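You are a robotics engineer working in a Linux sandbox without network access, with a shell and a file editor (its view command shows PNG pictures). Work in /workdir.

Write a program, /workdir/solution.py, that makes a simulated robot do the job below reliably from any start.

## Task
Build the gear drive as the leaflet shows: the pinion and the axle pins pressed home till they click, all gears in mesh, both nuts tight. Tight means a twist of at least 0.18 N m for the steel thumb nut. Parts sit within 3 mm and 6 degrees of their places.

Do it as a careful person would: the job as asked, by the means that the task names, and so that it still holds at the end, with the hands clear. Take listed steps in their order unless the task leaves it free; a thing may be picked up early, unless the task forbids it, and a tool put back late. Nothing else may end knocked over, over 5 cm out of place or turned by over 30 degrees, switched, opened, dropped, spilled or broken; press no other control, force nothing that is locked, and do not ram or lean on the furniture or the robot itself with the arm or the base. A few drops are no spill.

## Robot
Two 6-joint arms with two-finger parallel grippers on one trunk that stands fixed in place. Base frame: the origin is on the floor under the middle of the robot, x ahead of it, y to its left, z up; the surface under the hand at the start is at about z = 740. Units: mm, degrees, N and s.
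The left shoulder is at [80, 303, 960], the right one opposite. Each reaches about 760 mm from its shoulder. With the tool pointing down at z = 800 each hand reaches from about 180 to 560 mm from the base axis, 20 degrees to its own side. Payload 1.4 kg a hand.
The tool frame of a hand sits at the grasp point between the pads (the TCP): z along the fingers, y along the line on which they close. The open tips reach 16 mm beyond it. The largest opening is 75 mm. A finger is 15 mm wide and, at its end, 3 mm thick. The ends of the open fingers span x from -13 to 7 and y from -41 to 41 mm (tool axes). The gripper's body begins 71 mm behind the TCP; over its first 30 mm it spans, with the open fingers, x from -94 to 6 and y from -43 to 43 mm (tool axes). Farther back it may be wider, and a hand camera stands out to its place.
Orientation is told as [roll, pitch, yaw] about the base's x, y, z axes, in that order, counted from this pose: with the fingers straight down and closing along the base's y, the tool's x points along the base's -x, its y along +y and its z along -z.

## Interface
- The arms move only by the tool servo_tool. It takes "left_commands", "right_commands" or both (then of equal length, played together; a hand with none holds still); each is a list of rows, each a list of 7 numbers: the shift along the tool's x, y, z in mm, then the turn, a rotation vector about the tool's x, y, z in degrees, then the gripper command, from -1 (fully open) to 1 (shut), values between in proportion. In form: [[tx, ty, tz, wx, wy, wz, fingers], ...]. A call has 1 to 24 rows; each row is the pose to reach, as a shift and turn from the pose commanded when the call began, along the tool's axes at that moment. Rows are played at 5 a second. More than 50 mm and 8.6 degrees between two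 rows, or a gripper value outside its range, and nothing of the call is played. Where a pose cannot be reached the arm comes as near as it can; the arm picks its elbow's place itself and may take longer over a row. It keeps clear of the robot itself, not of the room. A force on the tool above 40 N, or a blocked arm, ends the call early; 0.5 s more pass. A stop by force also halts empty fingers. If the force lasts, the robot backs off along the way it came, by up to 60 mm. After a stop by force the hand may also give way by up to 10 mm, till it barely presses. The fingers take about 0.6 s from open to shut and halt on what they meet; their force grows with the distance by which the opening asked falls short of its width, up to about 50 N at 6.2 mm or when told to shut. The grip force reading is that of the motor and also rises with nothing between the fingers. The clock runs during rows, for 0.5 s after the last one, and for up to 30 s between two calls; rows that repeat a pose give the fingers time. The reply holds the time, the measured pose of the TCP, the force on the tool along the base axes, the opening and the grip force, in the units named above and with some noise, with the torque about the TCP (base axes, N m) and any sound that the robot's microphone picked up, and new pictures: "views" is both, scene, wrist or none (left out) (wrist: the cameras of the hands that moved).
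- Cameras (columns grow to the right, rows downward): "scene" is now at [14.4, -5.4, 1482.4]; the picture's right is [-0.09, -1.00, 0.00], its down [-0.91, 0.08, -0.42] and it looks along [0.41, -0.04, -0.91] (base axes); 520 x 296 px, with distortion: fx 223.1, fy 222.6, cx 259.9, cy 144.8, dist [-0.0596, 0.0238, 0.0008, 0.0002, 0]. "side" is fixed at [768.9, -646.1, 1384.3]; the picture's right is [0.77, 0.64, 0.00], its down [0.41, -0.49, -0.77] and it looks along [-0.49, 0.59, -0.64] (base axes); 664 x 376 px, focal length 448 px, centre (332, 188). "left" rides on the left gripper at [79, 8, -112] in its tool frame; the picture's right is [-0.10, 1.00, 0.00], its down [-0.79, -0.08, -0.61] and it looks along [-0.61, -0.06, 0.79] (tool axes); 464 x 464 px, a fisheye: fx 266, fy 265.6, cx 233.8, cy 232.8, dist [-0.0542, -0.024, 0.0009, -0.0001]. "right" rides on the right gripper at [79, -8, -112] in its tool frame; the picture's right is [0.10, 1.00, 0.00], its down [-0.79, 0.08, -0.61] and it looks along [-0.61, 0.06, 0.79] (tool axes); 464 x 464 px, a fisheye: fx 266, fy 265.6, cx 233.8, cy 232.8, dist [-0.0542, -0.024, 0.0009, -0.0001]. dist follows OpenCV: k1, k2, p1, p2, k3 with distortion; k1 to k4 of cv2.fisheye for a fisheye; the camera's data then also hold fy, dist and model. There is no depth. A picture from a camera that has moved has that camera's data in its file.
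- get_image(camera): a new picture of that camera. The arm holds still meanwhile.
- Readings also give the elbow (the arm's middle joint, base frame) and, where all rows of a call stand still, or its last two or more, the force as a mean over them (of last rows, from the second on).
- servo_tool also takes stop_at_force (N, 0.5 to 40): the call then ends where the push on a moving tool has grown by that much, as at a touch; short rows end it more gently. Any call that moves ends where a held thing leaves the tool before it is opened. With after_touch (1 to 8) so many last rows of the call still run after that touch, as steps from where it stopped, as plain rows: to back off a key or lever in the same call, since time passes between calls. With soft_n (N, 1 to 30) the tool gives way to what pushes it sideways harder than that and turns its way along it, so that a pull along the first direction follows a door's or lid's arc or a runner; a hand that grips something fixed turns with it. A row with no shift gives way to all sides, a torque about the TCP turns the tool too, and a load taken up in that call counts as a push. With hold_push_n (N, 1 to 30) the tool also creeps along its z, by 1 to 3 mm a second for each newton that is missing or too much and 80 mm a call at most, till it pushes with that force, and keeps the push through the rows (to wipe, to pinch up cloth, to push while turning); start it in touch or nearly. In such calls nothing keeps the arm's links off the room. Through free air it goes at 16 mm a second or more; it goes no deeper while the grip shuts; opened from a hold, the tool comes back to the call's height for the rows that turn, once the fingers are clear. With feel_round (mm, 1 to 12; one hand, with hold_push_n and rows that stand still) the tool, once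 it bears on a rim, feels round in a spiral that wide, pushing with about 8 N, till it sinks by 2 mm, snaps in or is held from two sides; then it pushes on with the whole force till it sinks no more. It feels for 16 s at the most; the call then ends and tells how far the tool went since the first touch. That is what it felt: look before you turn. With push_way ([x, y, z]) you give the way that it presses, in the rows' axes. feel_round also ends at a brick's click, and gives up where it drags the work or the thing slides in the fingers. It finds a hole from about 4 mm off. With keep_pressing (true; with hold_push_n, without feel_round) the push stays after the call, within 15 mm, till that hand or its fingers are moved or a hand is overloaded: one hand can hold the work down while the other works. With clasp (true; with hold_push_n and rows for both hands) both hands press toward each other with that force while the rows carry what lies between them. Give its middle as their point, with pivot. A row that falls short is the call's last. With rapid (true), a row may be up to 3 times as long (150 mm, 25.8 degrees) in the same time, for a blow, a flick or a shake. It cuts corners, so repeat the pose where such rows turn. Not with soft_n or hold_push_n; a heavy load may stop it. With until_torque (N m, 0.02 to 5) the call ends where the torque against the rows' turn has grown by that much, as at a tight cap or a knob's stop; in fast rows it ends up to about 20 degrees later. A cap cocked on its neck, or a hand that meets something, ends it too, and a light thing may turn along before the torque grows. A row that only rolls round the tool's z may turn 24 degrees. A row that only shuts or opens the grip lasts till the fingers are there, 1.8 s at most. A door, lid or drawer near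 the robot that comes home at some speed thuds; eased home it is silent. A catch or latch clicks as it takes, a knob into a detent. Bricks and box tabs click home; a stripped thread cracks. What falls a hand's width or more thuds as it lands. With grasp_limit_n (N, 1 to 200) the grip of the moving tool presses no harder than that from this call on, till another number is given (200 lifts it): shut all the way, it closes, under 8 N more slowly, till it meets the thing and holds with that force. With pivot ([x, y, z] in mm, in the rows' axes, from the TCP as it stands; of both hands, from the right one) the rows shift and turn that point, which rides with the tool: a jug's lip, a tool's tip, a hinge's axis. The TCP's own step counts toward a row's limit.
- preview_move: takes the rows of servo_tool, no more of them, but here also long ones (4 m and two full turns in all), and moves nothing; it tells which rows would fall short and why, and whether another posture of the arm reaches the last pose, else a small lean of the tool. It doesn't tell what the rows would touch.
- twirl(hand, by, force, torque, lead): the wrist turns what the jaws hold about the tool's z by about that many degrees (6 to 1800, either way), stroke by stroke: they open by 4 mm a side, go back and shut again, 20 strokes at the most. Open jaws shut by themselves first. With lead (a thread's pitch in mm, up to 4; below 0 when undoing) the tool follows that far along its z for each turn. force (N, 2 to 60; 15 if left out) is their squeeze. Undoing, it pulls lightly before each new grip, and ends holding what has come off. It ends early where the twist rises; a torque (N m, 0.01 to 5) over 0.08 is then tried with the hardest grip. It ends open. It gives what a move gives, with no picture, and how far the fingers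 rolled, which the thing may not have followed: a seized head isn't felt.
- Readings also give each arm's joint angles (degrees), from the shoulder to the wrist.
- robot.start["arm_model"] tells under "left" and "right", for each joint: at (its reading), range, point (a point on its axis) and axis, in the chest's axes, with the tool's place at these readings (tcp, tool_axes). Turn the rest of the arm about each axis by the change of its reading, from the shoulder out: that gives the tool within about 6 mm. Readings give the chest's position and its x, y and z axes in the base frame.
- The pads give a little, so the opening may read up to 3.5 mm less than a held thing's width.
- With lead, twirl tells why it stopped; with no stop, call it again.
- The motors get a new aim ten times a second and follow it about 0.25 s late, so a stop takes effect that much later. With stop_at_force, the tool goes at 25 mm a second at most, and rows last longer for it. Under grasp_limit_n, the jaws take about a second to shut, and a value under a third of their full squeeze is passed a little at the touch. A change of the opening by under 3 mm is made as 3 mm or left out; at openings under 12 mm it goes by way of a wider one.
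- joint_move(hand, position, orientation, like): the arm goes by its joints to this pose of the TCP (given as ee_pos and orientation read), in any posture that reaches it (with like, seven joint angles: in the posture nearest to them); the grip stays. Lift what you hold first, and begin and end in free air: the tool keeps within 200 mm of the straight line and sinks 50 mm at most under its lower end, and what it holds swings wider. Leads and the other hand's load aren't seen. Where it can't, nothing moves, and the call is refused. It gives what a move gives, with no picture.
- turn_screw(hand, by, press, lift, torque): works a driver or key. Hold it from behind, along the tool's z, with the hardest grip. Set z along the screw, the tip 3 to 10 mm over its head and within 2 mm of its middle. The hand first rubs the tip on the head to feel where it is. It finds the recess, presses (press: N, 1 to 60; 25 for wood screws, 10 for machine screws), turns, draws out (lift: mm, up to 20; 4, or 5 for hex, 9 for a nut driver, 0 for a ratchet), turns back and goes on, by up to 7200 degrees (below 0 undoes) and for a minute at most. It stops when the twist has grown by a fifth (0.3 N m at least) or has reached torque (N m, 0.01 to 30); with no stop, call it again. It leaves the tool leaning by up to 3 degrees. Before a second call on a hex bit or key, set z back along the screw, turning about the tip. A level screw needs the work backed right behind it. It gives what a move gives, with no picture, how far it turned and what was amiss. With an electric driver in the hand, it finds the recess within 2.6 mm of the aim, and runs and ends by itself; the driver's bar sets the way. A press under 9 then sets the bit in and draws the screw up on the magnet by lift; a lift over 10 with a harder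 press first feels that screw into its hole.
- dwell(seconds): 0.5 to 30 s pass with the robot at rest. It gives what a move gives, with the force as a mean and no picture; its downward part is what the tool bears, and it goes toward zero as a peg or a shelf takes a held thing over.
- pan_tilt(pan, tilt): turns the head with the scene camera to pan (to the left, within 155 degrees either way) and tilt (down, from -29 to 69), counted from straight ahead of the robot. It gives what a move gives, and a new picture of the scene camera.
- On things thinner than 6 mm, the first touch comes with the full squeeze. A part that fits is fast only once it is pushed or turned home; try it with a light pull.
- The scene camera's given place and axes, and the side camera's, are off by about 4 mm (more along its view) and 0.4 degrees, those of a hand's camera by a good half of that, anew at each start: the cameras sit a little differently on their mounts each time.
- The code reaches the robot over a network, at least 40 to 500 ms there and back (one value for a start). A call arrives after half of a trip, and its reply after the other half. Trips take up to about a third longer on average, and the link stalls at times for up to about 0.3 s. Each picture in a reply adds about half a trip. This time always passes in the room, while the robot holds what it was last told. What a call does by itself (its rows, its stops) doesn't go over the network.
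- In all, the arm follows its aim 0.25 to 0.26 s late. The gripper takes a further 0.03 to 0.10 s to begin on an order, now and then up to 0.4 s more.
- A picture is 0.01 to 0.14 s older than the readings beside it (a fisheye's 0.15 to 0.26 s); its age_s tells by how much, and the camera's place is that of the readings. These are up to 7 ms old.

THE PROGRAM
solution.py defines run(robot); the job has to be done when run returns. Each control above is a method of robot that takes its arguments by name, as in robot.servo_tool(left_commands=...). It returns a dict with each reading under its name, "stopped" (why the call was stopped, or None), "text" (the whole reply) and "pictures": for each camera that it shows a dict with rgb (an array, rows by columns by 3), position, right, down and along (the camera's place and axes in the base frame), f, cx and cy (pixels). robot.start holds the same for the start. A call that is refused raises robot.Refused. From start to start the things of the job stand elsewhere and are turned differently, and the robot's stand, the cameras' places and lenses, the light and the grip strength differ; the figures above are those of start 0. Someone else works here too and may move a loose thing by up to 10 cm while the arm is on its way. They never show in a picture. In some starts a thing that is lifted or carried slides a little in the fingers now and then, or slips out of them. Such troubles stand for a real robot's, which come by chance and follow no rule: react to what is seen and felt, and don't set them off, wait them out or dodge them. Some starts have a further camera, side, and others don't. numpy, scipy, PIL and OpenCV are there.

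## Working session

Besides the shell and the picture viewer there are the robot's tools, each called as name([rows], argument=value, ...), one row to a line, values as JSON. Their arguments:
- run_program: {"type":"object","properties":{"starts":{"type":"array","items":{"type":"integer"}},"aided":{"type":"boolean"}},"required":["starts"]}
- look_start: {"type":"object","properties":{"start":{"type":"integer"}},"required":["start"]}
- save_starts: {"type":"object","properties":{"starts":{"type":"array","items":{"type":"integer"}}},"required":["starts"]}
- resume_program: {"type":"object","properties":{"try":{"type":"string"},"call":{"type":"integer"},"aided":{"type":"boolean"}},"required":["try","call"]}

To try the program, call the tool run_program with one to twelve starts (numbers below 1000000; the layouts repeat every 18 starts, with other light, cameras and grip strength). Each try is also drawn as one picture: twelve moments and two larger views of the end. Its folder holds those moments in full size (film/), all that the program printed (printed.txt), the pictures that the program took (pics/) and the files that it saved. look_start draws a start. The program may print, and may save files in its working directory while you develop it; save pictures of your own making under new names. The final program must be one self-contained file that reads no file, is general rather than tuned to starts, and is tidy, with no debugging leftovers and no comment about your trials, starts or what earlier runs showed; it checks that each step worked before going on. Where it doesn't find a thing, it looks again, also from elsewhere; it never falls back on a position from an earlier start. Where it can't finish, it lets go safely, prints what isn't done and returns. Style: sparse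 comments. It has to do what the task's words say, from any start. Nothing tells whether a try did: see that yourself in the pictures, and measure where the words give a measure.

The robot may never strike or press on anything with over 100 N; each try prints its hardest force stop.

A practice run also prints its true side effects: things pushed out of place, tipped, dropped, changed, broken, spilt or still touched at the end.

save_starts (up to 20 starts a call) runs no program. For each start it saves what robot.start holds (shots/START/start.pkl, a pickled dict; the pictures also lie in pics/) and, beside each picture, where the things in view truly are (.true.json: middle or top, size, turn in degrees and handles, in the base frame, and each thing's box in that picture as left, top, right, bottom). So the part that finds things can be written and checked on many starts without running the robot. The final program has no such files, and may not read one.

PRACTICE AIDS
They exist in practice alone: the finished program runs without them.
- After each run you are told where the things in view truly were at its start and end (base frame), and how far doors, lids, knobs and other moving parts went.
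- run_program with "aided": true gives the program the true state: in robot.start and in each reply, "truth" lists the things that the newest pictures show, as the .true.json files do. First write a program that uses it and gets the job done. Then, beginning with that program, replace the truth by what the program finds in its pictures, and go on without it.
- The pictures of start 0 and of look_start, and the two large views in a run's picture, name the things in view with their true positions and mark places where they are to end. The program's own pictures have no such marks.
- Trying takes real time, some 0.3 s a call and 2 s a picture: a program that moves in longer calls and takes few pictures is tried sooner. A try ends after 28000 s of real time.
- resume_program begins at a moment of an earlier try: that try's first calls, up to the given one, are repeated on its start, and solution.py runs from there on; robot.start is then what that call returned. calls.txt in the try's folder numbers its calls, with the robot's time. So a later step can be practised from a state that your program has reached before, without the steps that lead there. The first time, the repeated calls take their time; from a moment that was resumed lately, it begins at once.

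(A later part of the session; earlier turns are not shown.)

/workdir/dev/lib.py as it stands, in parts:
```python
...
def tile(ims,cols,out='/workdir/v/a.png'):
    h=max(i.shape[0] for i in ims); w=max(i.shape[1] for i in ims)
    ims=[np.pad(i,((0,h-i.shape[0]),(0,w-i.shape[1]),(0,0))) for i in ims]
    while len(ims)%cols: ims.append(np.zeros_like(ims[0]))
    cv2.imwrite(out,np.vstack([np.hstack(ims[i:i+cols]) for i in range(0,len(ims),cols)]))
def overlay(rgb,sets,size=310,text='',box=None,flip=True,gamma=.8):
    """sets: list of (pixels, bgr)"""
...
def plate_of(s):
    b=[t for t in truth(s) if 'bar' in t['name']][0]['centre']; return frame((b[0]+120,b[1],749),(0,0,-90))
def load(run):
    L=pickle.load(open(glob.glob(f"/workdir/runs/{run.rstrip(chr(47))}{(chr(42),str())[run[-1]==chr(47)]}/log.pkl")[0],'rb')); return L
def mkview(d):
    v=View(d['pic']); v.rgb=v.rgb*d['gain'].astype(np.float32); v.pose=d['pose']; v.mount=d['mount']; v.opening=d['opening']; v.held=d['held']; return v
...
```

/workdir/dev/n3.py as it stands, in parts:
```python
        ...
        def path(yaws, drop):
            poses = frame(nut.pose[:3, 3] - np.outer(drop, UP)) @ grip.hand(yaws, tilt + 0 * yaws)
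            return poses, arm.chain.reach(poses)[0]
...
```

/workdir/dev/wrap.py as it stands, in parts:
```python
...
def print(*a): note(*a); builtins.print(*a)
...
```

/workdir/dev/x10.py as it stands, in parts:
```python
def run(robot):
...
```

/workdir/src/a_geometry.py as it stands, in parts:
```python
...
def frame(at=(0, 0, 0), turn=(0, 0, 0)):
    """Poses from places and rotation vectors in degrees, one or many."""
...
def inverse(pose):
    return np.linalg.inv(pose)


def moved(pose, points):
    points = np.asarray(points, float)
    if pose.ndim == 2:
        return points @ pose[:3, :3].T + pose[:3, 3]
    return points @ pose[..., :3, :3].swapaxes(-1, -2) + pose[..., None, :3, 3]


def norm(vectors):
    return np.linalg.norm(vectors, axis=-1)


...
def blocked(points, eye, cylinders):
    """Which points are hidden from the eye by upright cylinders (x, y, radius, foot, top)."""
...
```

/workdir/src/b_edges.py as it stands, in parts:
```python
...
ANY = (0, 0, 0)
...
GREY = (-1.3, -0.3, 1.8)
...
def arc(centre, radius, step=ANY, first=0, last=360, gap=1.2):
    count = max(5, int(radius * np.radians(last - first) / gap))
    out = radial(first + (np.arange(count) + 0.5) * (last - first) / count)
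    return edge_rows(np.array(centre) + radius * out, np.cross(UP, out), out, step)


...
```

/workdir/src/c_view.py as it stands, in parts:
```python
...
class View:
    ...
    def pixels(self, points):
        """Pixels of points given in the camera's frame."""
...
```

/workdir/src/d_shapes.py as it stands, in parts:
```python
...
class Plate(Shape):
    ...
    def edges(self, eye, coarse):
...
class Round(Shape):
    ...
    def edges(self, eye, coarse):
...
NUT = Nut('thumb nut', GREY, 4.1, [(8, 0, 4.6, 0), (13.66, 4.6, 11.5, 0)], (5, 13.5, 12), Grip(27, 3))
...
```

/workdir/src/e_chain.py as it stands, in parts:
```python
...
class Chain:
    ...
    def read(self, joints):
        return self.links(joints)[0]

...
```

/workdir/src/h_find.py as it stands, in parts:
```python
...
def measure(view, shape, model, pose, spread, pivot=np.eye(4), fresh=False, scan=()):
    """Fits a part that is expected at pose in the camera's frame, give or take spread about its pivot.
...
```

```bash
cd /workdir; cat src/k_job.py src/l_run.py
```

```text
# ---------------------------------------------------------------- the job

BAR_TOP = DECK + SLEEVE.height + BAR.height
PRESSES = (10, 15, 20, 25, 30)
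SEARCH = [(0, 0), (0, 0), (1.2, 0), (-1.2, 0), (0, 0), (2.4, 0), (-2.4, 0), (0, 1), (0, -1), (3.6, 0), (-3.6, 0),
          (1.4, 1), (-1.4, -1), (1.4, -1), (-1.4, 1), (4.8, 0), (-4.8, 0)]
SNUG, TIGHT = 0.1, 0.31
STRIDE = 360 / 52


class Builder(Worker):
    """The steps of the leaflet."""

    def push_home(self, arm, seat):
        """Lowers the held part and presses it till it clicks or is down; tells whether it is safe to let go."""
        def over():
            trace('home', self.foot(arm)[:3, 3] - seat.pose[:3, 3], lean(self.foot(arm)), arm.force, arm.heard)
            return self.height(arm) - seat.pose[2, 3]

        shape, goal = arm.held.shape, self.hand_at(arm, seat, hand_yaw(arm.pose))
        with suppress(Trouble):
            arm.glide(goal, 4)
            if seat.clicks:
                for force in PRESSES:
                    if 'snap' not in arm.heard:
                        arm.press(goal, force)
            elif over() > 1.2:
                for turn in (0, 4, -4, 8, -8, 0) if shape.teeth else (0, 1.5, -1.5, 0):
                    arm.press(seat.pose @ spin(turn / len(shape.feet)) @ inverse(seat.pose) @ goal, 4)
                    if over() < 3:
                        break
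        return over() < max(2.5, seat.lift - 11) or 'snap' in arm.heard

    def feel_height(self, arm, seat):
        """Corrects the part's pose in the hand while it stands on the mouth.

        The more aslant it is seen, the more a wrong height has also put it off sideways.
        """
        held, above = arm.held, self.height(arm) - seat.mouth
        if abs(above) > 1.8 and len(held.shape.feet) == 1:
            reach = 1 + lean(FINGERS_DOWN @ held.pose) / 5
            scan = np.outer(np.linspace(-reach, reach, 2 * int(reach) + 1), (1, 0, 0))
            lower = held.pose @ frame(-above * UP)
            held.pose = held.taken = self.sight_held(arm, arm.view(), lower, (reach, 0.4, 0.4, 0.3, 0.6, 1.5), scan)[0]
            held.felt = True
            trace('felt', above, untwist(inverse(lower) @ held.pose))

    def insert(self, arm, seat):
        """Brings the held part past the mouth, trying spots round the likeliest one, and pushes it down."""
        yaw = self.bring(arm, seat)
        self.check_hold(arm)
        arm.settle(raised(self.hand_at(arm, seat, yaw), seat.lift + 6), 1.2)
        self.check_hold(arm)
        for attempt, aside in enumerate(SEARCH):
            goal = frame(moved(spin(yaw), (*aside, 0))) @ self.hand_at(arm, seat, yaw)
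            if attempt or norm(arm.miss(goal)[:2]) > 0.6:
                arm.settle(raised(goal, seat.lift + 6), 0.65)
            for depth in (10, 14):
                arm.glide(raised(goal, seat.lift - depth), 1.4, look=True)
                if not 1 < seat.mouth - self.height(arm) < seat.depth:
                    break
            self.check_hold(arm)
            trace('insert', attempt, self.foot(arm)[:2, 3] - seat.pose[:2, 3], self.height(arm) - seat.mouth, lean(self.foot(arm)), arm.force)
            if self.height(arm) < seat.mouth - seat.depth:
                if self.push_home(arm, seat):
                    return
                arm.rest(look=True)
            self.feel_height(arm, seat)
            arm.glide(raised(arm.pose, max(9, seat.mouth + 7 - self.height(arm))), 3, hold=0)
        raise Trouble(f'the {arm.held.shape.name} does not go in')

    def inspect(self, shape, seat, view=None, heights=(0,)):
        """The part as pictures show it on its mate, or None. The first picture is searched at these heights."""
        for scatter in (None, 0, 60):
            if scatter is not None:
                view, heights = self.look_at(seat.pose[:2, 3], None, 150, scatter), np.arange(0, seat.lift + 1, 5)
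            if view:
                guesses = [Thing(shape, raised(seat.pose, height), True) for height in heights]
                pose, found = max((self.sight(view, guess, (0.8, 0.8, 2.5, 0.3, 0.3, 3)) for guess in guesses),
                                  key=lambda pair: pair[1].share)
                trace('inspect', pose[:3, 3] - seat.pose[:3, 3], heading(pose), found.share)
                if found.share > SURE:
                    return Thing(shape, frame(pose[:3, 3], heading(pose) * UP), True)
        return None

    def thread(self, shape, seat, thing):
        """Gets the part down on its mate, taking hold of it again if it is there as thing; gives the arm."""
        if thing is None:
            arm = self.fetch(shape, seat)
            arm.heard = ''
            self.insert(arm, seat)
            return arm
        grasp = self.plan(thing, seat)
        if grasp.arm is None:
            raise Trouble(f'the {shape.name} cannot be gripped where it is')
        self.pick(grasp)
        grasp.arm.heard = ''
        self.push_home(grasp.arm, seat)
        return grasp.arm

    def fallen_on(self, shape, seat):
        """The part, if it has slipped out of the fingers onto its mate."""
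        for lost in self.things:
            if lost.lost and norm(lost.pose[:2, 3] - seat.pose[:2, 3]) < 12 and (thing := self.inspect(shape, seat)):
                self.things[self.things.index(lost)] = thing
                self.wanted[shape.name] -= 1
                return thing
        return None

    def leave(self, arm, seat):
        """Lets go of the part on its mate; gives it as a thing, as it is seen or else as it was felt."""
        shape, height = arm.held.shape, max(0, self.height(arm) - seat.pose[2, 3])
        felt = Thing(shape, frame(seat.pose[:3, 3] + height * UP, heading(self.foot(arm)) * UP), True)
        self.release(arm)
        thing = self.inspect(shape, seat, self.look(arm), {0, height} if height > 3 else (0,)) or felt
        if height < 1.5 and thing.pose[2, 3] < seat.pose[2, 3] + 4:
            thing.pose[2, 3] = seat.pose[2, 3]
        self.things.append(thing)
        return thing

    def place(self, shape, seat):
        """Puts a part on its seat and makes sure that it is home; gives it as a thing."""
        thing, clicked, presses = None, not seat.clicks, 0
        for _ in range(9):
            try:
                arm = self.thread(shape, seat, thing)
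            except Trouble as trouble:
                trace('TROUBLE', trouble)
                why = trouble
                for arm in self.arms:
                    arm.mishaps.append(arm.pose)
                self.recover()
                thing = thing or self.fallen_on(shape, seat)
            else:
                clicked, presses = clicked or 'snap' in arm.heard, presses + 1
                thing, why = self.leave(arm, seat), Trouble(f'the {shape.name} does not go home')
            if thing and thing.pose[2, 3] < seat.pose[2, 3] + 2.2 and (clicked or presses > 2):
                thing.pose[2, 3] = seat.pose[2, 3]
                return thing
        raise why

    def sweep(self, nut):
        """The arm, tilt and yaws of the widest easy stroke round a nut."""
        grip, yaws = NUT.grips[0], np.arange(0, 360, STRIDE)
        best = (-np.inf, None, 0, None)
        for arm in self.arms:
            for tilt in TILTS[1:9]:
                hands = frame(nut.pose[:3, 3]) @ grip.hand(yaws, np.full(len(yaws), tilt))
                costs = self.effort(arm, hands, 16, grip.width + 12, [nut])
                for count in range(5, 24, 3):
                    means = np.mean([np.roll(costs, k) for k in range(count)], 0)
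                    score = 30 * np.log(count) - means.min() - abs(tilt)
                    if score > best[0]:
                        best = (score, arm, tilt, yaws[means.argmin()] - STRIDE * np.arange(count))
        if best[1] is None:
            raise Trouble('no hand can turn the nut')
        return best[1:]

    def wind(self, arm, nut, idle):
        """Turns the gripped nut on by small steps while it resists; gives the most twist that the arm felt."""
        centre, start, most = frame(nut.pose[:3, 3]), arm.pose, -np.inf
        for step in range(1, 13):
            arm.follow([arm.joints_for(centre @ spin(-3.5 * step) @ inverse(centre) @ start)], hold=3)
            torque = arm.torque[2] + np.cross(arm.pose[:3, 3] - nut.pose[:3, 3], arm.force)[2] / 1000
            trace('wind', step, torque, idle, (arm.aim - arm.motors)[5], arm.force, arm.opening)
            most = max(most, torque)
            if not SNUG < most - idle < TIGHT:
                break
        return most

    def run_down(self, nut):
        """Turns a nut stroke by stroke with a light grip till it resists, then tightens it with the full grip."""
        def check_grip():
            if abs(arm.opening - grip.width + 1) > 3:
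                raise Trouble('the fingers are not round the nut')

        arm, tilt, yaws = self.sweep(nut)
        grip, idle, resisted = NUT.grips[0], [0.05], False
        trace('sweep', arm.side, tilt, yaws[0], yaws[-1])
        hands, opening = grip.hand(yaws, np.full(len(yaws), tilt)), grip.width + 12
        drops = (yaws[0] - yaws) / 360 * THREAD_PITCH
        self.use(arm)
        start = frame(nut.pose[:3, 3]) @ hands[0]
        self.travel(arm, arm.chain.reach(raised(start, 16))[0], settle=True, look=True, opening=opening)
        for stroke in range(int(11 * THREAD_PITCH / drops[-1])):
            seen, found = self.sight(self.look(arm), nut, (0.5, 0.5, 2, 0.2, 0.2, 1))
            if found.share > SURE:
                nut.pose[2, 3] = np.clip(0.6 * nut.pose[2, 3] + 0.4 * (seen[2, 3] - 0.8), BAR_TOP, THREAD_TOP)
            poses = frame(nut.pose[:3, 3]) @ hands
            if stroke == 0:
                arm.glide(poses[0], 2)
            if norm(arm.miss(poses[0])) > 2.5:
                arm.settle(poses[0], 1.5)
            trace('stroke', stroke, nut.pose[2, 3], seen[2, 3], found.share, arm.miss(poses[0]))
            testing = stroke < 3 or resisted or nut.pose[2, 3] < BAR_TOP + 1.5
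            arm.rest(opening=0, hold=3, grasp_limit_n=200 if testing else 20)
            check_grip()
            load = self.wind(arm, nut, np.median(idle)) - np.median(idle) if testing else 0
            if load >= TIGHT:
                self.let_go(arm, opening, 25)
                return
            resisted = True
            if load <= SNUG:
                idle += [np.median(idle) + load] if testing else []
                ahead = wrapped(yaws - hand_yaw(arm.pose)) < -2
                with suppress(Trouble):
                    arm.follow(arm.chain.reach(raised(poses, -1.5 - drops))[0][ahead], hold=1,
                               grasp_limit_n=20, until_torque=0.15)
                    resisted = False
                check_grip()
            done = np.argmin(abs(wrapped(yaws - hand_yaw(arm.pose))))
            trace('turned', yaws[0] - yaws[done], resisted, arm.torque[2], arm.reply['stopped'])
            nut.pose[2, 3] = max(BAR_TOP, nut.pose[2, 3] - drops[done])
            arm.rest(opening=opening, hold=3)
            arm.follow(arm.chain.reach(frame(nut.pose[:3, 3]) @ hands)[0][max(done - 1, 0)::-1], look=True)
        raise Trouble('the nut does not get tight')

    def fit_motor(self):
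        self.driver = self.place(MOTOR, Seat(frame((RING, 0, DECK)), RING_TOP, 360))

    def fit_pinion(self):
        shaft = moved(self.driver.pose, (SHAFT, 0, 0))[:2]
        self.driver = self.place(PINION, Seat(frame((*shaft, DECK + 26)), DECK + 35.5, depth=3.5, clicks=True))

    def fit_pin(self, k):
        self.place(PIN, Seat(frame((SOCKETS[k], 0, DECK)), SOCKET_TOP, depth=1.8, clicks=True))

    def fit_spacer(self, k):
        self.place(SPACERS[k], Seat(frame((SOCKETS[k], 0, SOCKET_TOP)), DECK + PIN.height))

    def fit_gear(self, k):
        turn = -wrapped(heading(self.driver.pose) - 180, 36) * 10 / 26
        pose = frame((SOCKETS[k], 0, SOCKET_TOP + SPACERS[k].height), turn * UP)
        self.driver = self.place(GEARS[k], Seat(pose, DECK + PIN.height, 360 / 26))

    def fit_sleeve(self, k):
        self.place(SLEEVE, Seat(frame((STUDS[k], 0, DECK)), STUD_TOP))

    def fit_bar(self):
        self.place(BAR, Seat(frame((0, 0, BAR_TOP - BAR.height)), STUD_TOP, 360))

    def fit_nut(self, k):
        nut = self.place(NUT, Seat(frame((STUDS[k], 0, THREAD_TOP)), STUD_TOP))
        nut.pose[:2, 3] = STUDS[k], 0
        for attempt in range(5):
            try:
                self.run_down(nut)
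                break
            except Trouble as trouble:
                trace('TROUBLE', trouble)
                if attempt == 4:
                    raise
                self.recover()
        if nut.pose[2, 3] > BAR_TOP + 3:
            raise Trouble('the nut has jammed above the bar')

    def steps(self):
        return ([('the motor', self.fit_motor), ('the pinion', self.fit_pinion)]
                + [(f'axle pin {k + 1}', partial(self.fit_pin, k)) for k in range(3)]
                + [(f'the {SPACERS[k].name}', partial(self.fit_spacer, k)) for k in range(3)]
                + [(f'the {GEARS[k].name}', partial(self.fit_gear, k)) for k in range(3)]
                + [(f'sleeve {k + 1}', partial(self.fit_sleeve, k)) for k in range(2)]
                + [('the bridge bar', self.fit_bar)]
                + [(f'thumb nut {k + 1}', partial(self.fit_nut, k)) for k in range(2)])


def run(robot):
    builder = Builder(robot)
    steps = builder.steps()
    try:
        builder.prepare()
        while steps:
            _, step = steps[0]
            step()
            del steps[0]
    except Trouble as trouble:
        print(f'Stopped: {trouble}. Not fitted:', ', '.join(name for name, _ in steps))
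    try:
        builder.recover()
    except Trouble as trouble:
        print(f'The hands are not empty: {trouble}.')
```

```bash
cd /workdir; cat dev/wrap.py; echo ------; cat dev/x6.py; echo -----; cat dev/x9.py; echo -----; cat dev/plans.py; echo -----; cat dev/lib.py; echo ----; cat dev/t23.py; echo ----; cat dev/t14.py; echo ---; cat dev/res.sh; cat dev/lg.sh; ls runs | tail -20
```

```text
# ---- dev wrapper
import pickle, time, traceback
np.set_printoptions(suppress=True, precision=2, linewidth=190)
CALLS, VIEWS, FITS, DROP, DROP_W = [], [], [], [], [0]
import builtins
_log = open('log.txt', 'w')
def note(*a): builtins.print(*a, file=_log, flush=True)
def print(*a): note(*a); builtins.print(*a)
class Spy:
    def __init__(s, robot): s.robot = robot; s.start = robot.start; s.Refused = robot.Refused; s.n = 0; s.t = 0
    def __getattr__(s, name):
        if name.startswith('__') or name == 'robot': raise AttributeError(name)
        def f(**kw):
            key = [k for k in kw if k.endswith('_commands')]
            if DROP and name == 'servo_tool' and len(kw[key[0]]) > 8 and kw[key[0]][0][6] == 1:
                rows = np.array(kw[key[0]]); k = int(DROP.pop() * len(rows)); rows = rows[:k + 2]; rows[k:, 6] = 0 if DROP_W[0] < 30 else -1
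                s.robot.servo_tool(**{key[0]: rows.tolist()}); s.n += 1; CALLS.append(CALLS[-1])
                r = dict(s.robot.servo_tool(**{key[0]: [[0] * 6 + [1]] * 4}), stopped='practice drop')
            else: r = getattr(s.robot, name)(**kw)
            s.n += 1; s.t = r.get('time_s', s.t)
            CALLS.append((s.n, name, kw, {k: v for k, v in r.items() if k not in ('pictures', 'text')}))
            for k, v in r.items():
                if k not in s.start and 'mean force' not in k and 'joints allow' not in k and k != 'truth' and 'stops so far' not in k: note(f'   [{s.n}] {k}: {v}')
            return r
        return f
    def __getstate__(s): return {'n': s.n, 't': s.t}
    def __setstate__(s, d): s.__dict__.update(d)
_view = Arm.view
def view_(arm):
    v = _view(arm); v.n = len(VIEWS)
    VIEWS.append(dict(side=arm.side, joints=arm.joints.copy(), aim=arm.aim.copy(), opening=arm.opening, pic=arm.reply['pictures'][arm.side], prior=v.pose.copy(), view=v, call=arm.robot.n, cov=arm.chain.doubt(arm.joints, arm.mount)[1], truth=arm.reply.get('truth')))
    if len(VIEWS) > 3: shrink(VIEWS[-4])
    return v
def shrink(d):
    v = d.pop('view', None)
    if v is not None: d.update(pose=v.pose, mount=v.mount, held=v.held, gain=v.rgb.mean((0, 1)) / d['pic']['rgb'].mean((0, 1)))
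Arm.view = view_
_fit = fit
def fit(view, model, place, cov, *a, **kw):
    import sys
    f = _fit(view, model, place, cov, *a, **kw); M = place(f.values); who = sys._getframe(1)
    name = getattr(getattr(who.f_locals.get('thing'), 'shape', None), 'name', '')
    FITS.append(dict(n=getattr(view, 'n', -1), who=who.f_code.co_name, name=name, px=view.pixels(moved(M, f.edges[:, :3])), hits=f.hits, M=M, values=f.values, cov=f.cov, prior=cov))
    note(f'     fit v{FITS[-1]["n"]} {who.f_code.co_name} {name} {f.hits.sum()}/{len(f.hits)} {f.values} sd {np.sqrt(np.diag(f.cov))}')
    return f
def dump(bench=None):
    for d in VIEWS: shrink(d)
    arms = {a.side: dict(a.chain.__dict__, mount=a.mount, lags=a.lags) for a in bench.arms} if bench else None
    pickle.dump(dict(calls=CALLS, views=VIEWS, fits=FITS, arms=arms), open('log.pkl', 'wb'))
def trace(*a): note('  ', f"[{len(CALLS)}]", *[np.round(x, 2) if isinstance(x, (float, np.floating)) else x for x in a])
def save(b, name='state'):
    pickle.dump(dict(n=b.robot.n, things=[((PARTS + [HOLDER, STAND, RESTS]).index(t.shape), t.pose, t.fixed, t.lost) for t in b.things], wanted=b.wanted, driver=getattr(b, 'driver', b.plate).pose,
        arms=[dict(chain=a.chain.__dict__, **{k: getattr(a, k) for k in ('mount', 'mount_cov', 'lags', 'aim', 'grip')}) for a in b.arms]), open(name + '.pkl', 'wb'))
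def restore(robot, D):
    S = PARTS + [HOLDER, STAND, RESTS]
    robot.start = dict(robot.start, pictures={s: dict(rgb=np.zeros((4, 4, 3)), f=1, cx=0, cy=0, right=(1, 0, 0), down=(0, 1, 0), along=(0, 0, 1), position=(0, 0, 0)) for s in ('left', 'right')})
    b = Builder(robot)
    b.things = [Thing(S[n], *r) for n, *r in D['things']]; b.wanted = D['wanted']; b.driver = Thing(None, D['driver'])
    for a, d in zip(b.arms, D['arms']):
        a.chain.__dict__.update(d.pop('chain')); a.__dict__.update(d); a.take(robot.start, a.aim)
    return b
------
def run(robot):
    robot = Spy(robot); b = Builder(robot); name = 'prepare'
    try:
        b.prepare(); note([(t.shape.name, t.pose[:2, 3].round().tolist()) for t in b.things])
        for k, (name, step) in enumerate(b.steps()):
            note('STEP', name, robot.t, robot.n); save(b, f'state{k}'); step()
        b.recover()
    except Trouble as e: print(name, e); note(traceback.format_exc())
    finally:
        import resource; note('rss', resource.getrusage(resource.RUSAGE_SELF).ru_maxrss // 1024); dump(b)
-----


def run(robot):
    robot = Spy(robot); b = Builder(robot); rng = np.random.default_rng(int(abs(robot.start['left_ee_pos'][0]) * 10))
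    try:
        b.prepare()
        jobs = [(PIN, SOCKETS[0]), (SLEEVE, STUDS[0]), (SPACERS[2], SOCKETS[2]), (PINION, 36), (PIN, SOCKETS[1]), (SPACERS[1], SOCKETS[1]), (NUT, STUDS[1]), (SPACERS[0], SOCKETS[0]), (GEARS[0], SOCKETS[0]), (SLEEVE, STUDS[1])]
        for shape, x in jobs:
            try:
                seat = Seat(frame((x, 0, 30)), 85 if shape is not PIN else 32)
                grasp = min((b.plan(t, seat) for t in b.loose(shape)), key=lambda g: g.cost)
                if grasp.arm is None: continue
                b.pick(grasp); arm = grasp.arm; arm.glide(b.above(arm, arm.pose, 22), 4)
                DROP.append(rng.uniform(0.25, 0.7)); b.bring(arm, seat)
            except (Trouble, ValueError) as e:
                DROP.clear()
                for arm in b.arms:
                    if arm.held and not b.holds(arm):
                        spot = b.foot(arm)[:3, 3]; note('DROPPED', shape.name, spot, robot.n); arm.held = None; arm.rest(opening=40)
                        for sc in (0, 50): b.look_at(spot[:2] + rng.uniform(-sc, sc, 2), None, 170, sc)
                b.recover()
        note('SURVEY', robot.n)
        for arm in b.arms: b.survey(arm)
        b.recover()
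    finally: dump(b)
-----
exec(open('/workdir/dev/lib.py').read())
def trace(*a): pass
def fake(s):
    st=pickle.load(open(f'/workdir/shots/{s}/start.pkl','rb')); R=type('R',(),dict(start=st)); b=Builder(R)
    for a in b.arms: a.chain.stand=inverse(plate_of(s))
    b.things=[Thing(sh,p) for sh in PARTS[:-2] for p in true_poses(s,sh)]
    if s==7: b.things.append(Thing(SPACERS[0],frame((*moved(inverse(plate_of(s)),(601,275,749))[:2],0))))
    return b
for s in map(int,sys.argv[1:]):
    b=fake(s); out=[]; t0=time.time()
    def place(shape,seat,*a,**k):
        g=min((b.plan(t,seat) for t in b.loose(shape)),key=lambda g:g.cost); mark=''
        if g.cost>110 and (shape is not PIN or g.cost==np.inf): g=min((b.plan(t) for t in b.loose(shape)),key=lambda g:g.cost); mark='*'
        if mark or g.cost>45: out.append(f'{mark}{shape.name[:2]}{shape.name.split()[-1][:2]}:'+(f'{g.arm.side[0]}{g.tilt}/{g.grip.cost}/{g.cost:.0f}' if g.arm else 'NONE'))
        b.things.remove(g.thing or b.loose(shape)[0]); t=Thing(shape,seat.pose.copy(),True); b.things.append(t); return t
    def run_down(nut):
        nut.pose[2,3]=BAR_TOP; a,t,y=b.sweep(nut); out.append(f'sweep:{a.side[0]}{t}/{y[0]-y[-1]}')
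    b.place=place; b.run_down=run_down
    for n,st in b.steps(): st()
    print(s,' '.join(out),round(time.time()-t0),flush=True)
-----
import glob,pickle,time,json,sys
for f in sorted(glob.glob('/workdir/src/[a-z]_*.py')): exec(compile(open(f).read(),f,'exec'))
np.set_printoptions(suppress=True,precision=2,linewidth=170)
def tile(ims,cols,out='/workdir/v/a.png'):
    h=max(i.shape[0] for i in ims); w=max(i.shape[1] for i in ims)
    ims=[np.pad(i,((0,h-i.shape[0]),(0,w-i.shape[1]),(0,0))) for i in ims]
    while len(ims)%cols: ims.append(np.zeros_like(ims[0]))
    cv2.imwrite(out,np.vstack([np.hstack(ims[i:i+cols]) for i in range(0,len(ims),cols)]))
def overlay(rgb,sets,size=310,text='',box=None,flip=True,gamma=.8):
    """sets: list of (pixels, bgr)"""
    if box is None:
        P=np.vstack([p for p,c in sets]); lo,hi=P.min(0),P.max(0); c=(lo+hi)/2; h=max((hi-lo).max()/2+10,22)
    else: c,h=np.array(box[:2],float),box[2]
    k=size/(2*h)*(-1 if flip else 1); A=np.array([[k,0,size/2-k*c[0]],[0,k,size/2-k*c[1]]])
    im=cv2.warpAffine((255*(np.clip(rgb,0,255)/255.)**gamma).astype(np.uint8)[:,:,::-1].copy(),A,(size,size),flags=cv2.INTER_CUBIC)
    for p,col in sets:
        for u,v in p*k+A[:,2]:
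            if abs(u)<3000 and abs(v)<3000: cv2.circle(im,(int(round(u*8)),int(round(v*8))),6,col,-1,cv2.LINE_AA,3)
    cv2.putText(im,text,(3,14),0,.45,(255,255,0),1,cv2.LINE_AA); return im
def truth(s):
    T={}
    for f in glob.glob(f'/workdir/shots/{s%18}/pics/*.true.json'):
        for t in json.load(open(f))['things']: T[(t['name'],tuple(t['centre']))]=t
    return list(T.values())
def plate_of(s):
    b=[t for t in truth(s) if 'bar' in t['name']][0]['centre']; return frame((b[0]+120,b[1],749),(0,0,-90))
def load(run):
    L=pickle.load(open(glob.glob(f"/workdir/runs/{run.rstrip(chr(47))}{(chr(42),str())[run[-1]==chr(47)]}/log.pkl")[0],'rb')); return L
def mkview(d):
    v=View(d['pic']); v.rgb=v.rgb*d['gain'].astype(np.float32); v.pose=d['pose']; v.mount=d['mount']; v.opening=d['opening']; v.held=d['held']; return v
def chain_of(L,side):
    c=Chain.__new__(Chain); c.__dict__.update(L['arms'][side]); return c
RUNS=[('011',15),('009_start1',1),('010_start0',0),('010_start8',8),('010_start13',13),('010_start16',16)]
def plot(sets,title='',size=(260,260),line=False):
    """sets: (x,y,bgr)"""
    im=np.full((size[1],size[0],3),255,np.uint8); X=np.concatenate([s[0] for s in sets]); Y=np.concatenate([s[1] for s in sets]); lo=np.array([X.min(),Y.min()]); hi=np.array([X.max(),Y.max()])+1e-6
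    for x,y,c in sets:
        P=((np.c_[x,y]-lo)/(hi-lo)*(size[0]-50,40-size[1])+(42,size[1]-20)).astype(np.int32)
        for p in P: cv2.circle(im,tuple(p.tolist()),2,c,-1,cv2.LINE_AA)
        if line: cv2.polylines(im,[P],False,c,1,cv2.LINE_AA)
    for t,p in((title,(60,12)),(f'{hi[1]:.2f}',(0,22)),(f'{(hi[1]+lo[1])/2:.2f}',(0,size[1]//2)),(f'{lo[1]:.2f}',(0,size[1]-20)),(f'{lo[0]:.2f}',(35,size[1]-4)),(f'{hi[0]:.2f}',(size[0]-42,size[1]-4))): cv2.putText(im,t,p,0,.4,(0,0,0),1,cv2.LINE_AA)
    return cv2.rectangle(im,(0,0),(size[0]-1,size[1]-1),(150,150,150))
COL=[(0,0,220),(0,150,0),(220,0,0),(0,160,220),(160,0,160),(160,160,0),(0,0,0),(120,120,120)]
NAMES={'motor':'red gear motor','pinion':'white pinion','sleeve':'black sleeve','thumb nut':'steel thumb nut'}
def true_poses(s,shape):
    P=inverse(plate_of(s)); out=[]
    for t in truth(s):
        if t['name']==NAMES.get(shape.name,shape.name):
            c=moved(P,t['centre']); p=frame((c[0],c[1],BAR.rest*(shape is BAR)),(0,0,t['yaw']+90)); out.append(p@frame((-11.5,0,0)) if shape is MOTOR else p)
    return out
def old(d): v=mkview(d); v.pose=frame((0,0,1.6))@v.pose; return v
def bench():
    b=Bench.__new__(Bench); b.plate=Thing(Plate(),np.eye(4),True); b.things=[]; b.wanted=dict(KIT); b.random=np.random.default_rng(0); return b
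def replay(run,k):
    """a Builder with the state before step k, and a function that sets its arms to a call"""
    D=pickle.load(open(f'/workdir/runs/{run}state{k}.pkl','rb')); L=load(run); s=int(run.split('start')[1][:-1])
    st=pickle.load(open(f'/workdir/shots/{s%18}/start.pkl','rb')); b=Builder(type('R',(),dict(start=st))); S=PARTS+[HOLDER,STAND,RESTS]
    b.things=[Thing(S[n],*r) for n,*r in D['things']]; b.wanted=D['wanted']; b.driver=Thing(None,D['driver'])
    for a,d in zip(b.arms,D['arms']): a.chain.__dict__.update(d.pop('chain')); a.__dict__.update(d)
    def at(c):
        n,name,kw,r=L['calls'][c-1]; a=b.arms[0 if 'left_commands' in kw or kw.get('hand')=='left' else 1]; a.take(r); return a
    return b,at,L
----
exec(open('/workdir/dev/t14.py').read().split("if __name__")[0])
from multiprocessing import Pool
SH={'sleeve':SLEEVE,'pin':PIN,'yellow spacer':SPACERS[0],'blue spacer':SPACERS[2],'pinion':PINION,'yellow gear':GEARS[0],'nut':NUT}
def known_of(s,L):
    K=[(np.eye(4),Plate.cylinders+Plate.fittings),(frame((0,-120,12.2)),RESTS.cylinders)]+[(frame((x,-116,0)),STAND.cylinders) for x in (-200,-260)]
    for sh in PARTS[:-2]: K+=[(p,sh.cylinders) for p in true_poses(s,sh)]
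    return K
def job(k):
    s,name,p,yaw=END[k]; L=load(f'029_start{s}/'); sh=SH[name]; q=moved(inverse(plate_of(s)),p); t0=time.time()
    D=[(l.split('[')[0][8:].strip(),int(l.split(']')[1]),np.array(l.split('[')[1].split(']')[0].split(),float)) for l in open(f'/workdir/runs/029_start{s}/log.txt') if l.startswith('DROPPED')]
    c=min((d for d in D if d[0]==sh.name),key=lambda d:norm(d[2][:2]-q[:2]))[1]
    V=[mkview(d) for d in [d for d in L['views'] if d['call']>c][:2]+L['views'][-8:]]
    for v in V: v.on_robot=plate_of(s)@v.pose
    K=known_of(s,L)+[(frame(moved(inverse(plate_of(s)),e[2])),[(0,0,SH[e[1]].height/2+2,-8,8)]) for e in END if e[0]==s and e is not END[k] and norm(np.subtract(e[2],p))>50]
    C=[evidence(v,sh,K) for v in V]; B=blobs(V,C)[:6]; R=[fit_blob(sh,V,C,b) for b in B]
    mid=lambda P:moved(P,(0,0,sh.height/2))
    ok=[i for i,(sc,P) in enumerate(R) if P is not None and norm(mid(P)-q)<25]
    txt=f'{s} {name} n{len(B)} '+' '.join(f'{sc:.2f}'+'*'*(i in ok) for i,(sc,P) in enumerate(R))
    v=min(V,key=lambda v:norm(v.pose[:3,3]-q)+1000*(not v.shows(moved(inverse(v.pose),q+grid([-25,25],[-25,25],[0]))).all())); sets=[]
    if ok:
        P=R[max(ok,key=lambda i:R[i][0])][1]; txt+=f' err {mid(P)-q} lean {lean(P):.0f} low {moved(P,surface(sh.cylinders))[:,2].min():.1f}'
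        sets=[(np.vstack([h[:,0] for h in silhouettes(v,P,surface(sh.cylinders))])/16,(0,255,0))]
    return txt+f' {time.time()-t0:.0f}s',overlay(v.rgb,sets,size=248,box=(*v.pixels(moved(inverse(v.pose),q)),50),text=f'{s} {name}',flip=False)
if __name__=='__main__':
    ks=list(map(int,sys.argv[1:])) or range(len(END))
    with Pool(2) as p: O=p.map(job,ks)
    for k,(t,_) in zip(ks,O): print(k,t)
    tile([i for _,i in O],5)
----
exec(open('/workdir/dev/lib.py').read())
# true end places of the dropped parts (robot frame): run start, name, middle, turn
END=[(10,'sleeve',(592,54,757),-112),(10,'pin',(461,-287,760),-42),(10,'pin',(518,-314,753),-153),(10,'yellow spacer',(450,-32,767),-20),(10,'pinion',(492,-128,771),-53),
(11,'blue spacer',(522,431,755),123),(11,'pin',(533,-113,753),-91),(11,'pin',(496,-127,757),-144),(11,'yellow spacer',(401,42,755),75),
(13,'sleeve',(562,147,757),-63),(13,'sleeve',(427,91,791),-37),(13,'pin',(474,-247,760),-66),(13,'yellow gear',(464,-2,786),44),(13,'nut',(423,-122,767),-159),
(14,'sleeve',(503,63,757),-150),(14,'sleeve',(364,39,757),-70),(14,'pin',(421,-296,760),-36),(14,'pin',(383,-334,753),-111),(14,'nut',(430,-136,774),9),(15,'pin',(399,-169,783),-89)]
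def late(s,k=8):
    L=load(f'029_start{s}/'); V=[mkview(d) for d in L['views'][-k:]]
    for v in V: v.on_robot=plate_of(s)@v.pose
    return V
if __name__=='__main__':
    ims=[]; Vs={}
    for s,name,p,yaw in END:
        V=Vs.get(s) or late(s); Vs[s]=V; q=moved(inverse(plate_of(s)),p)
        v=min(V,key=lambda v:norm(v.pose[:3,3]-q)+1000*(not v.shows(moved(inverse(v.pose),q+grid([-25,25],[-25,25],[0]))).all()))
        ims.append(overlay(v.rgb,[],size=248,box=(*v.pixels(moved(inverse(v.pose),q)),60),text=f'{s} {name}',flip=False))
    tile(ims,5)
---
#!/bin/bash
# res.sh statefile experiment : builds a solution that starts from a saved state
cd /workdir; dev/build.sh wrap; python3 -c "
import base64,zlib;print('import base64,zlib\nSTATE=pickle.loads(zlib.decompress(base64.b64decode(%r)))'%base64.b64encode(zlib.compress(open('$1','rb').read())))" >> solution.py; cat dev/$2.py >> solution.py
#!/bin/bash
# log without the fit lines
grep -v '^     fit' /workdir/runs/$1*/log.txt | grep -v '^\[(' | grep -v 'stops so far' | cut -c1-${2:-150}
027_start2
027_start3
027_start5
027_start6
027_start7
027_start8
028_start5
029_start10
029_start11
029_start13
029_start14
029_start15
030_start18
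030_start23
030_start28
030_start29
030_start31
030_start32
030_start33
031_start0
```

```bash
cd /workdir; sed -i 's/for a in b.arms: a.chain.stand=inverse(plate_of(s))/for a in b.arms: a.chain.stand=a.chain.base=inverse(plate_of(s))/; s/^    return b$/    b.things+=[Thing(RESTS,t.pose,True) for t in b.loose(BAR)]\n    return b/' dev/plans.py; export OMP_NUM_THREADS=1; (python3 dev/plans.py 0 1 2 3 4 5 6 7 8 > /tmp/p1.txt 2>&1 &); python3 dev/plans.py 9 10 11 12 13 14 15 16 17 > /tmp/p2.txt 2>&1; sleep 20; cat /tmp/p1.txt /tmp/p2.txt
```

```text
0 *yesp:l-16/20/106 slsl:l33/0/73 sweep:r0/152.30769230769232 sweep:r0/152.30769230769232 23
1 *momo:r47/60/115 slsl:l40/0/85 thnu:r33/0/65 sweep:l8/152.30769230769232 thnu:r33/0/59 sweep:r8/152.30769230769232 18
2 blge:r25/0/52 sweep:l0/152.30769230769232 sweep:r0/152.30769230769232 19
3 *momo:r33/0/40 blge:r33/0/76 slsl:r25/0/46 sweep:l0/152.30769230769232 sweep:r0/152.30769230769232 22
4 sweep:l0/152.30769230769232 sweep:r0/152.30769230769232 22
5 slsl:r0/20/100 sweep:l0/152.30769230769232 sweep:r0/152.30769230769232 24
6 orsp:l16/15/52 sweep:l0/152.30769230769232 sweep:r0/152.30769230769232 25
7 momo:r25/0/53 orge:l25/0/45 slsl:r25/0/47 sweep:l0/152.30769230769232 sweep:r0/152.30769230769232 21
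8 *momo:r33/60/95 axpi:r33/0/58 axpi:r33/0/71 axpi:r40/0/91 blsp:l33/0/71 yege:l33/0/74 thnu:l40/0/86 sweep:l0/152.30769230769232 sweep:r16/152.30769230769232 21
9 momo:l8/0/88 sweep:l0/152.30769230769232 sweep:r0/152.30769230769232 24
10 orsp:l25/0/51 yege:l25/0/48 orge:l40/0/89 blge:r40/0/88 slsl:l47/0/109 sweep:l16/152.30769230769232 sweep:r0/152.30769230769232 19
11 *momo:r0/0/3 axpi:r25/0/47 axpi:r33/0/67 orsp:l33/0/74 orge:l33/0/64 slsl:l33/0/64 thnu:r40/0/87 sweep:l0/152.30769230769232 thnu:r40/0/95 sweep:r8/152.30769230769232 18
12 *momo:r33/0/38 yesp:l40/0/98 orsp:r16/0/47 *blsp:r54/0/74 yege:l25/0/56 slsl:r33/0/75 sweep:l16/152.30769230769232 sweep:r0/152.30769230769232 19
13 slsl:l33/0/64 sweep:l0/152.30769230769232 sweep:r0/152.30769230769232 22
14 *momo:r16/0/24 orge:r25/0/46 slsl:l40/0/87 sweep:l0/152.30769230769232 sweep:r0/152.30769230769232 22
15 orge:r25/0/48 sweep:l0/152.30769230769232 sweep:r0/152.30769230769232 27
16 yesp:l33/0/74 orsp:l25/0/48 yege:l25/0/48 orge:l40/0/92 blge:l33/0/65 sweep:l16/152.30769230769232 sweep:r0/152.30769230769232 23
17 momo:r-16/0/61 slsl:l33/0/66 sweep:l0/152.30769230769232 sweep:r0/152.30769230769232 23
```

```bash
cd /workdir; cat dev/t24.py; dev/lg.sh 030_start23 130 | sed -n '/STEP thumb nut 1/,/sweep/p' | head -40; grep -n "confirm\|refine thumb\|thumb" runs/030_start23/log.txt | head -5
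```

```text
exec(open('/workdir/dev/lib.py').read())
ims=[]
for run in ('026_start0/','030_start23/','026_start9/','027_start8/','027_start6/','026_start4/'):
    L=load(run); drops=[n for n,name,kw,r in L['calls'] if 'left the tool' in (r['stopped'] or '')]
    for c in drops:
        cs=[n for n,name,kw,r in L['calls'] if n>c+1 and name=='servo_tool' and kw.get('views') and [v for k,v in kw.items() if 'commands' in k][0][0][6]==1]
        if not cs: print(run,c,'no regrip'); continue
        d=[d for d in L['views'] if c<d['call']<cs[0]][-1]; print(run,c,cs[0])
        ims.append(overlay(d['pic']['rgb']*d['gain'],[],size=248,box=(225,195,62),text=f'{run[1:3]}.{run[9:-1]} {c}',flip=False))
tile(ims,5)
STEP thumb nut 1 1087.2 344
   [344] plan True 31.67 right 0 -25
   [352] grip [0.08 1.41 0.43] [-1.26 -1.26  0.58]
   [355] heard: thud
   [355] stopped in row 9 (right hand): the held thing left the tool; the commanded pose is now the measured one
   [356] TROUBLE the right arm was stopped: stopped in row 9 (right hand): the held thing left the tool; the commanded pose is now
   [360] plan True 34.84 right 135 25
   [367] grip [-0.74  0.36  0.06] [0.01 0.25 0.7 ]
   [370] stopped in row 11 (right hand): the held thing left the tool; the commanded pose is now the measured one
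   [371] TROUBLE the right arm was stopped: stopped in row 11 (right hand): the held thing left the tool; the commanded pose is no
   [375] plan True 38.42 right 60 25
   [381] grip [-1.43  2.71  1.57] [-0.33 -0.57  0.65]
   [388] slid [-0.1  -0.18 -0.37 -2.    1.14  0.01] 30.33 42.02 0.55
   [391] insert 0 [-1.1   0.18] -0.63 0.07 [1.08 0.26 8.83]
   [395] insert 1 [-0.32 -0.16] -0.7 0.07 [ 0.42 -0.28  5.78]
   [399] insert 2 [-1.99  0.46] -0.76 0.41 [ 0.97 -0.47  5.11]
   [402] insert 3 [-0.02  1.06] -0.96 0.6 [ 0.74 -0.27  5.1 ]
   [405] insert 4 [-0.36  1.14] -0.94 0.24 [ 0.62 -0.76  5.26]
   [410] insert 5 [-2.97  0.52] -0.82 0.21 [0.99 0.1  8.29]
   [416] insert 6 [3.   0.33] -8.34 0.07 [ 0.67 -0.1   0.58]
   [417] home [ 2.4  -0.46 -0.82] 0.34 [ 2.75 -0.09 -0.72] 
   [417] home [ 2.4  -0.46 -0.82] 0.34 [ 2.75 -0.09 -0.72] 
   [420] inspect [ 0.1   0.11 -2.36] -0.0 0.62
   [420] sweep left 0 138.46 -13.85
67:[('motor', [358.0, -76.0]), ('bridge bar', [1.0, -120.0]), ('yellow gear', [-309.0, 15.0]), ('orange gear', [-185.0, -58.0]), ('blue gear', [-290.0, 120.0]), ('yellow spacer', [-31.0, 97.0]), ('orange spacer', [-173.0, 192.0]), ('blue spacer', [-275.0, -59.0]), ('thumb nut', [396.0, 43.0]), ('thumb nut', [268.0, -137.0]), ('pinion', [139.0, 196.0]), ('axle pin', [250.0, 0.0]), ('axle pin', [200.0, 0.0]), ('axle pin', [300.0, 0.0]), ('sleeve', [-98.0, 160.0]), ('sleeve', [-97.0, -168.0]), ('wooden ring', [-200.0, -116.0]), ('wooden ring', [-260.0, -116.0])]
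1001:STEP thumb nut 1 1087.2 344
1304:STEP thumb nut 2 1621.1 527
```

```bash
cd /workdir; cat > dev/t25.py <<'EOF'
exec(open('/workdir/dev/lib.py').read())
from multiprocessing import Pool
import os
def flipped_edges(eye, coarse):
    rows=[arc((0,0,6.9),13.66,GREY if coarse else ANY), arc((0,0,11.5),4.1,ANY,gap=0.8)]
    if not coarse: rows.append(arc((0,0,11.5),8,ANY,gap=0.8))
    e=np.vstack(rows); return e[~blocked(e[:,:3],eye,[(0,0,8,6.9,11.5)])]
def job(run):
    L=load(run); out=[]; seen=set()
    for f in L['fits']:
        if f['who']=='refine' and f['n']>=0 and len(f['hits'])>20 and f['n'] not in seen:
            d=L['views'][f['n']]
            if d['held']: continue
            P=d['pose']@f['M']
            if abs(P[2,3])>3 or f['hits'].mean()<0.45: continue
            v=mkview(d); v.on_robot=plate_of(int(run.split('start')[1][:-1]))@v.pose
            e=NUT.edges(inverse(f['M'])[:3,3],False); px=v.pixels(moved(f['M'],e[:,:3]))
            if norm(f['px'][:,None]-px[None]).min(1).max()>1.0: continue
            dist=norm(f['M'][:3,3])
            if dist>260: continue
            seen.add(f['n']); pose=inverse(v.pose)@frame((*P[:2,3],0))
            a=measure(v,NUT,NUT.edges,pose,(3,3,.7,.2,.2,3))[1]; M,b=measure(v,NUT,flipped_edges,pose,(3,3,.7,.2,.2,3))
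            r=norm(b.edges[:,:2]); hub=abs(r-8)<.1
            out.append((run,d['call'],dist,a.share,b.share,b.support[hub].mean() if hub.any() else 0,b.support[~hub].mean(),a.support.mean(),overlay(v.rgb,[(v.pixels(moved(M,b.edges[b.hits,:3])),(0,255,0))],size=200,text=f'{run[1:3]}.{run[9:-1]} {d["call"]}',flip=False)))
    return out
if __name__=='__main__':
    runs=[os.path.basename(os.path.dirname(f))+'/' for f in sorted(glob.glob('/workdir/runs/0[23][067]_*/log.pkl')) if '020' not in f]
    with Pool(2) as p: O=sum(p.map(job,runs),[])
    O.sort(key=lambda o:-(o[4]-o[3])); print(len(O))
    for o in O[:16]: print(o[0],o[1],np.round(o[2:8],2))
    print('hub');
    for o in sorted(O,key=lambda o:-o[5])[:10]: print(o[0],o[1],np.round(o[2:8],2))
    print([ (o[1],np.round(o[2:8],2).tolist()) for o in O if o[0]=='030_start23/' and 355<o[1]<382])
    tile([o[8] for o in O[:12]],6)
EOF
OMP_NUM_THREADS=1 python3 dev/t25.py
```

```text
164
030_start23/ 368 [152.39   0.45   0.87   0.85   0.88   0.42]
030_start23/ 382 [152.66   0.57   0.86   0.89   0.77   0.52]
030_start23/ 379 [159.71   0.71   0.88   0.73   0.99   0.7 ]
030_start23/ 365 [159.43   0.63   0.79   0.67   0.85   0.62]
030_start23/ 376 [219.49   0.79   0.85   0.54   1.     0.78]
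030_start23/ 361 [220.69   0.77   0.82   0.47   1.     0.76]
030_start33/ 906 [241.29   0.47   0.42   0.28   0.44   0.44]
030_start33/ 842 [239.18   0.52   0.44   0.25   0.48   0.5 ]
030_start33/ 925 [235.84   0.51   0.34   0.05   0.36   0.37]
030_start33/ 815 [239.51   0.52   0.35   0.14   0.32   0.43]
030_start32/ 394 [153.48   0.71   0.48   0.07   0.7    0.71]
027_start6/ 397 [250.75   0.94   0.71   0.17   0.93   0.94]
030_start33/ 818 [165.55   0.54   0.29   0.01   0.45   0.54]
030_start28/ 406 [175.7    0.85   0.59   0.03   0.89   0.85]
030_start32/ 392 [168.9    0.85   0.59   0.01   0.91   0.85]
030_start28/ 408 [160.82   0.82   0.54   0.1    0.79   0.82]
hub
030_start23/ 382 [152.66   0.57   0.86   0.89   0.77   0.52]
030_start23/ 368 [152.39   0.45   0.87   0.85   0.88   0.42]
030_start23/ 379 [159.71   0.71   0.88   0.73   0.99   0.7 ]
030_start23/ 365 [159.43   0.63   0.79   0.67   0.85   0.62]
027_start8/ 159 [238.2    0.99   0.59   0.56   0.58   0.99]
030_start23/ 376 [219.49   0.79   0.85   0.54   1.     0.78]
030_start23/ 361 [220.69   0.77   0.82   0.47   1.     0.76]
027_start8/ 408 [149.69   0.99   0.37   0.4    0.17   0.99]
027_start8/ 400 [213.87   1.     0.6    0.4    0.71   1.  ]
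030_start29/ 159 [245.78   1.     0.59   0.4    0.71   1.  ]
[(368, [152.39, 0.45, 0.87, 0.85, 0.88, 0.42]), (379, [159.71, 0.71, 0.88, 0.73, 0.99, 0.7]), (365, [159.43, 0.63, 0.79, 0.67, 0.85, 0.62]), (376, [219.49, 0.79, 0.85, 0.54, 1.0, 0.78]), (361, [220.69, 0.77, 0.82, 0.47, 1.0, 0.76])]
```

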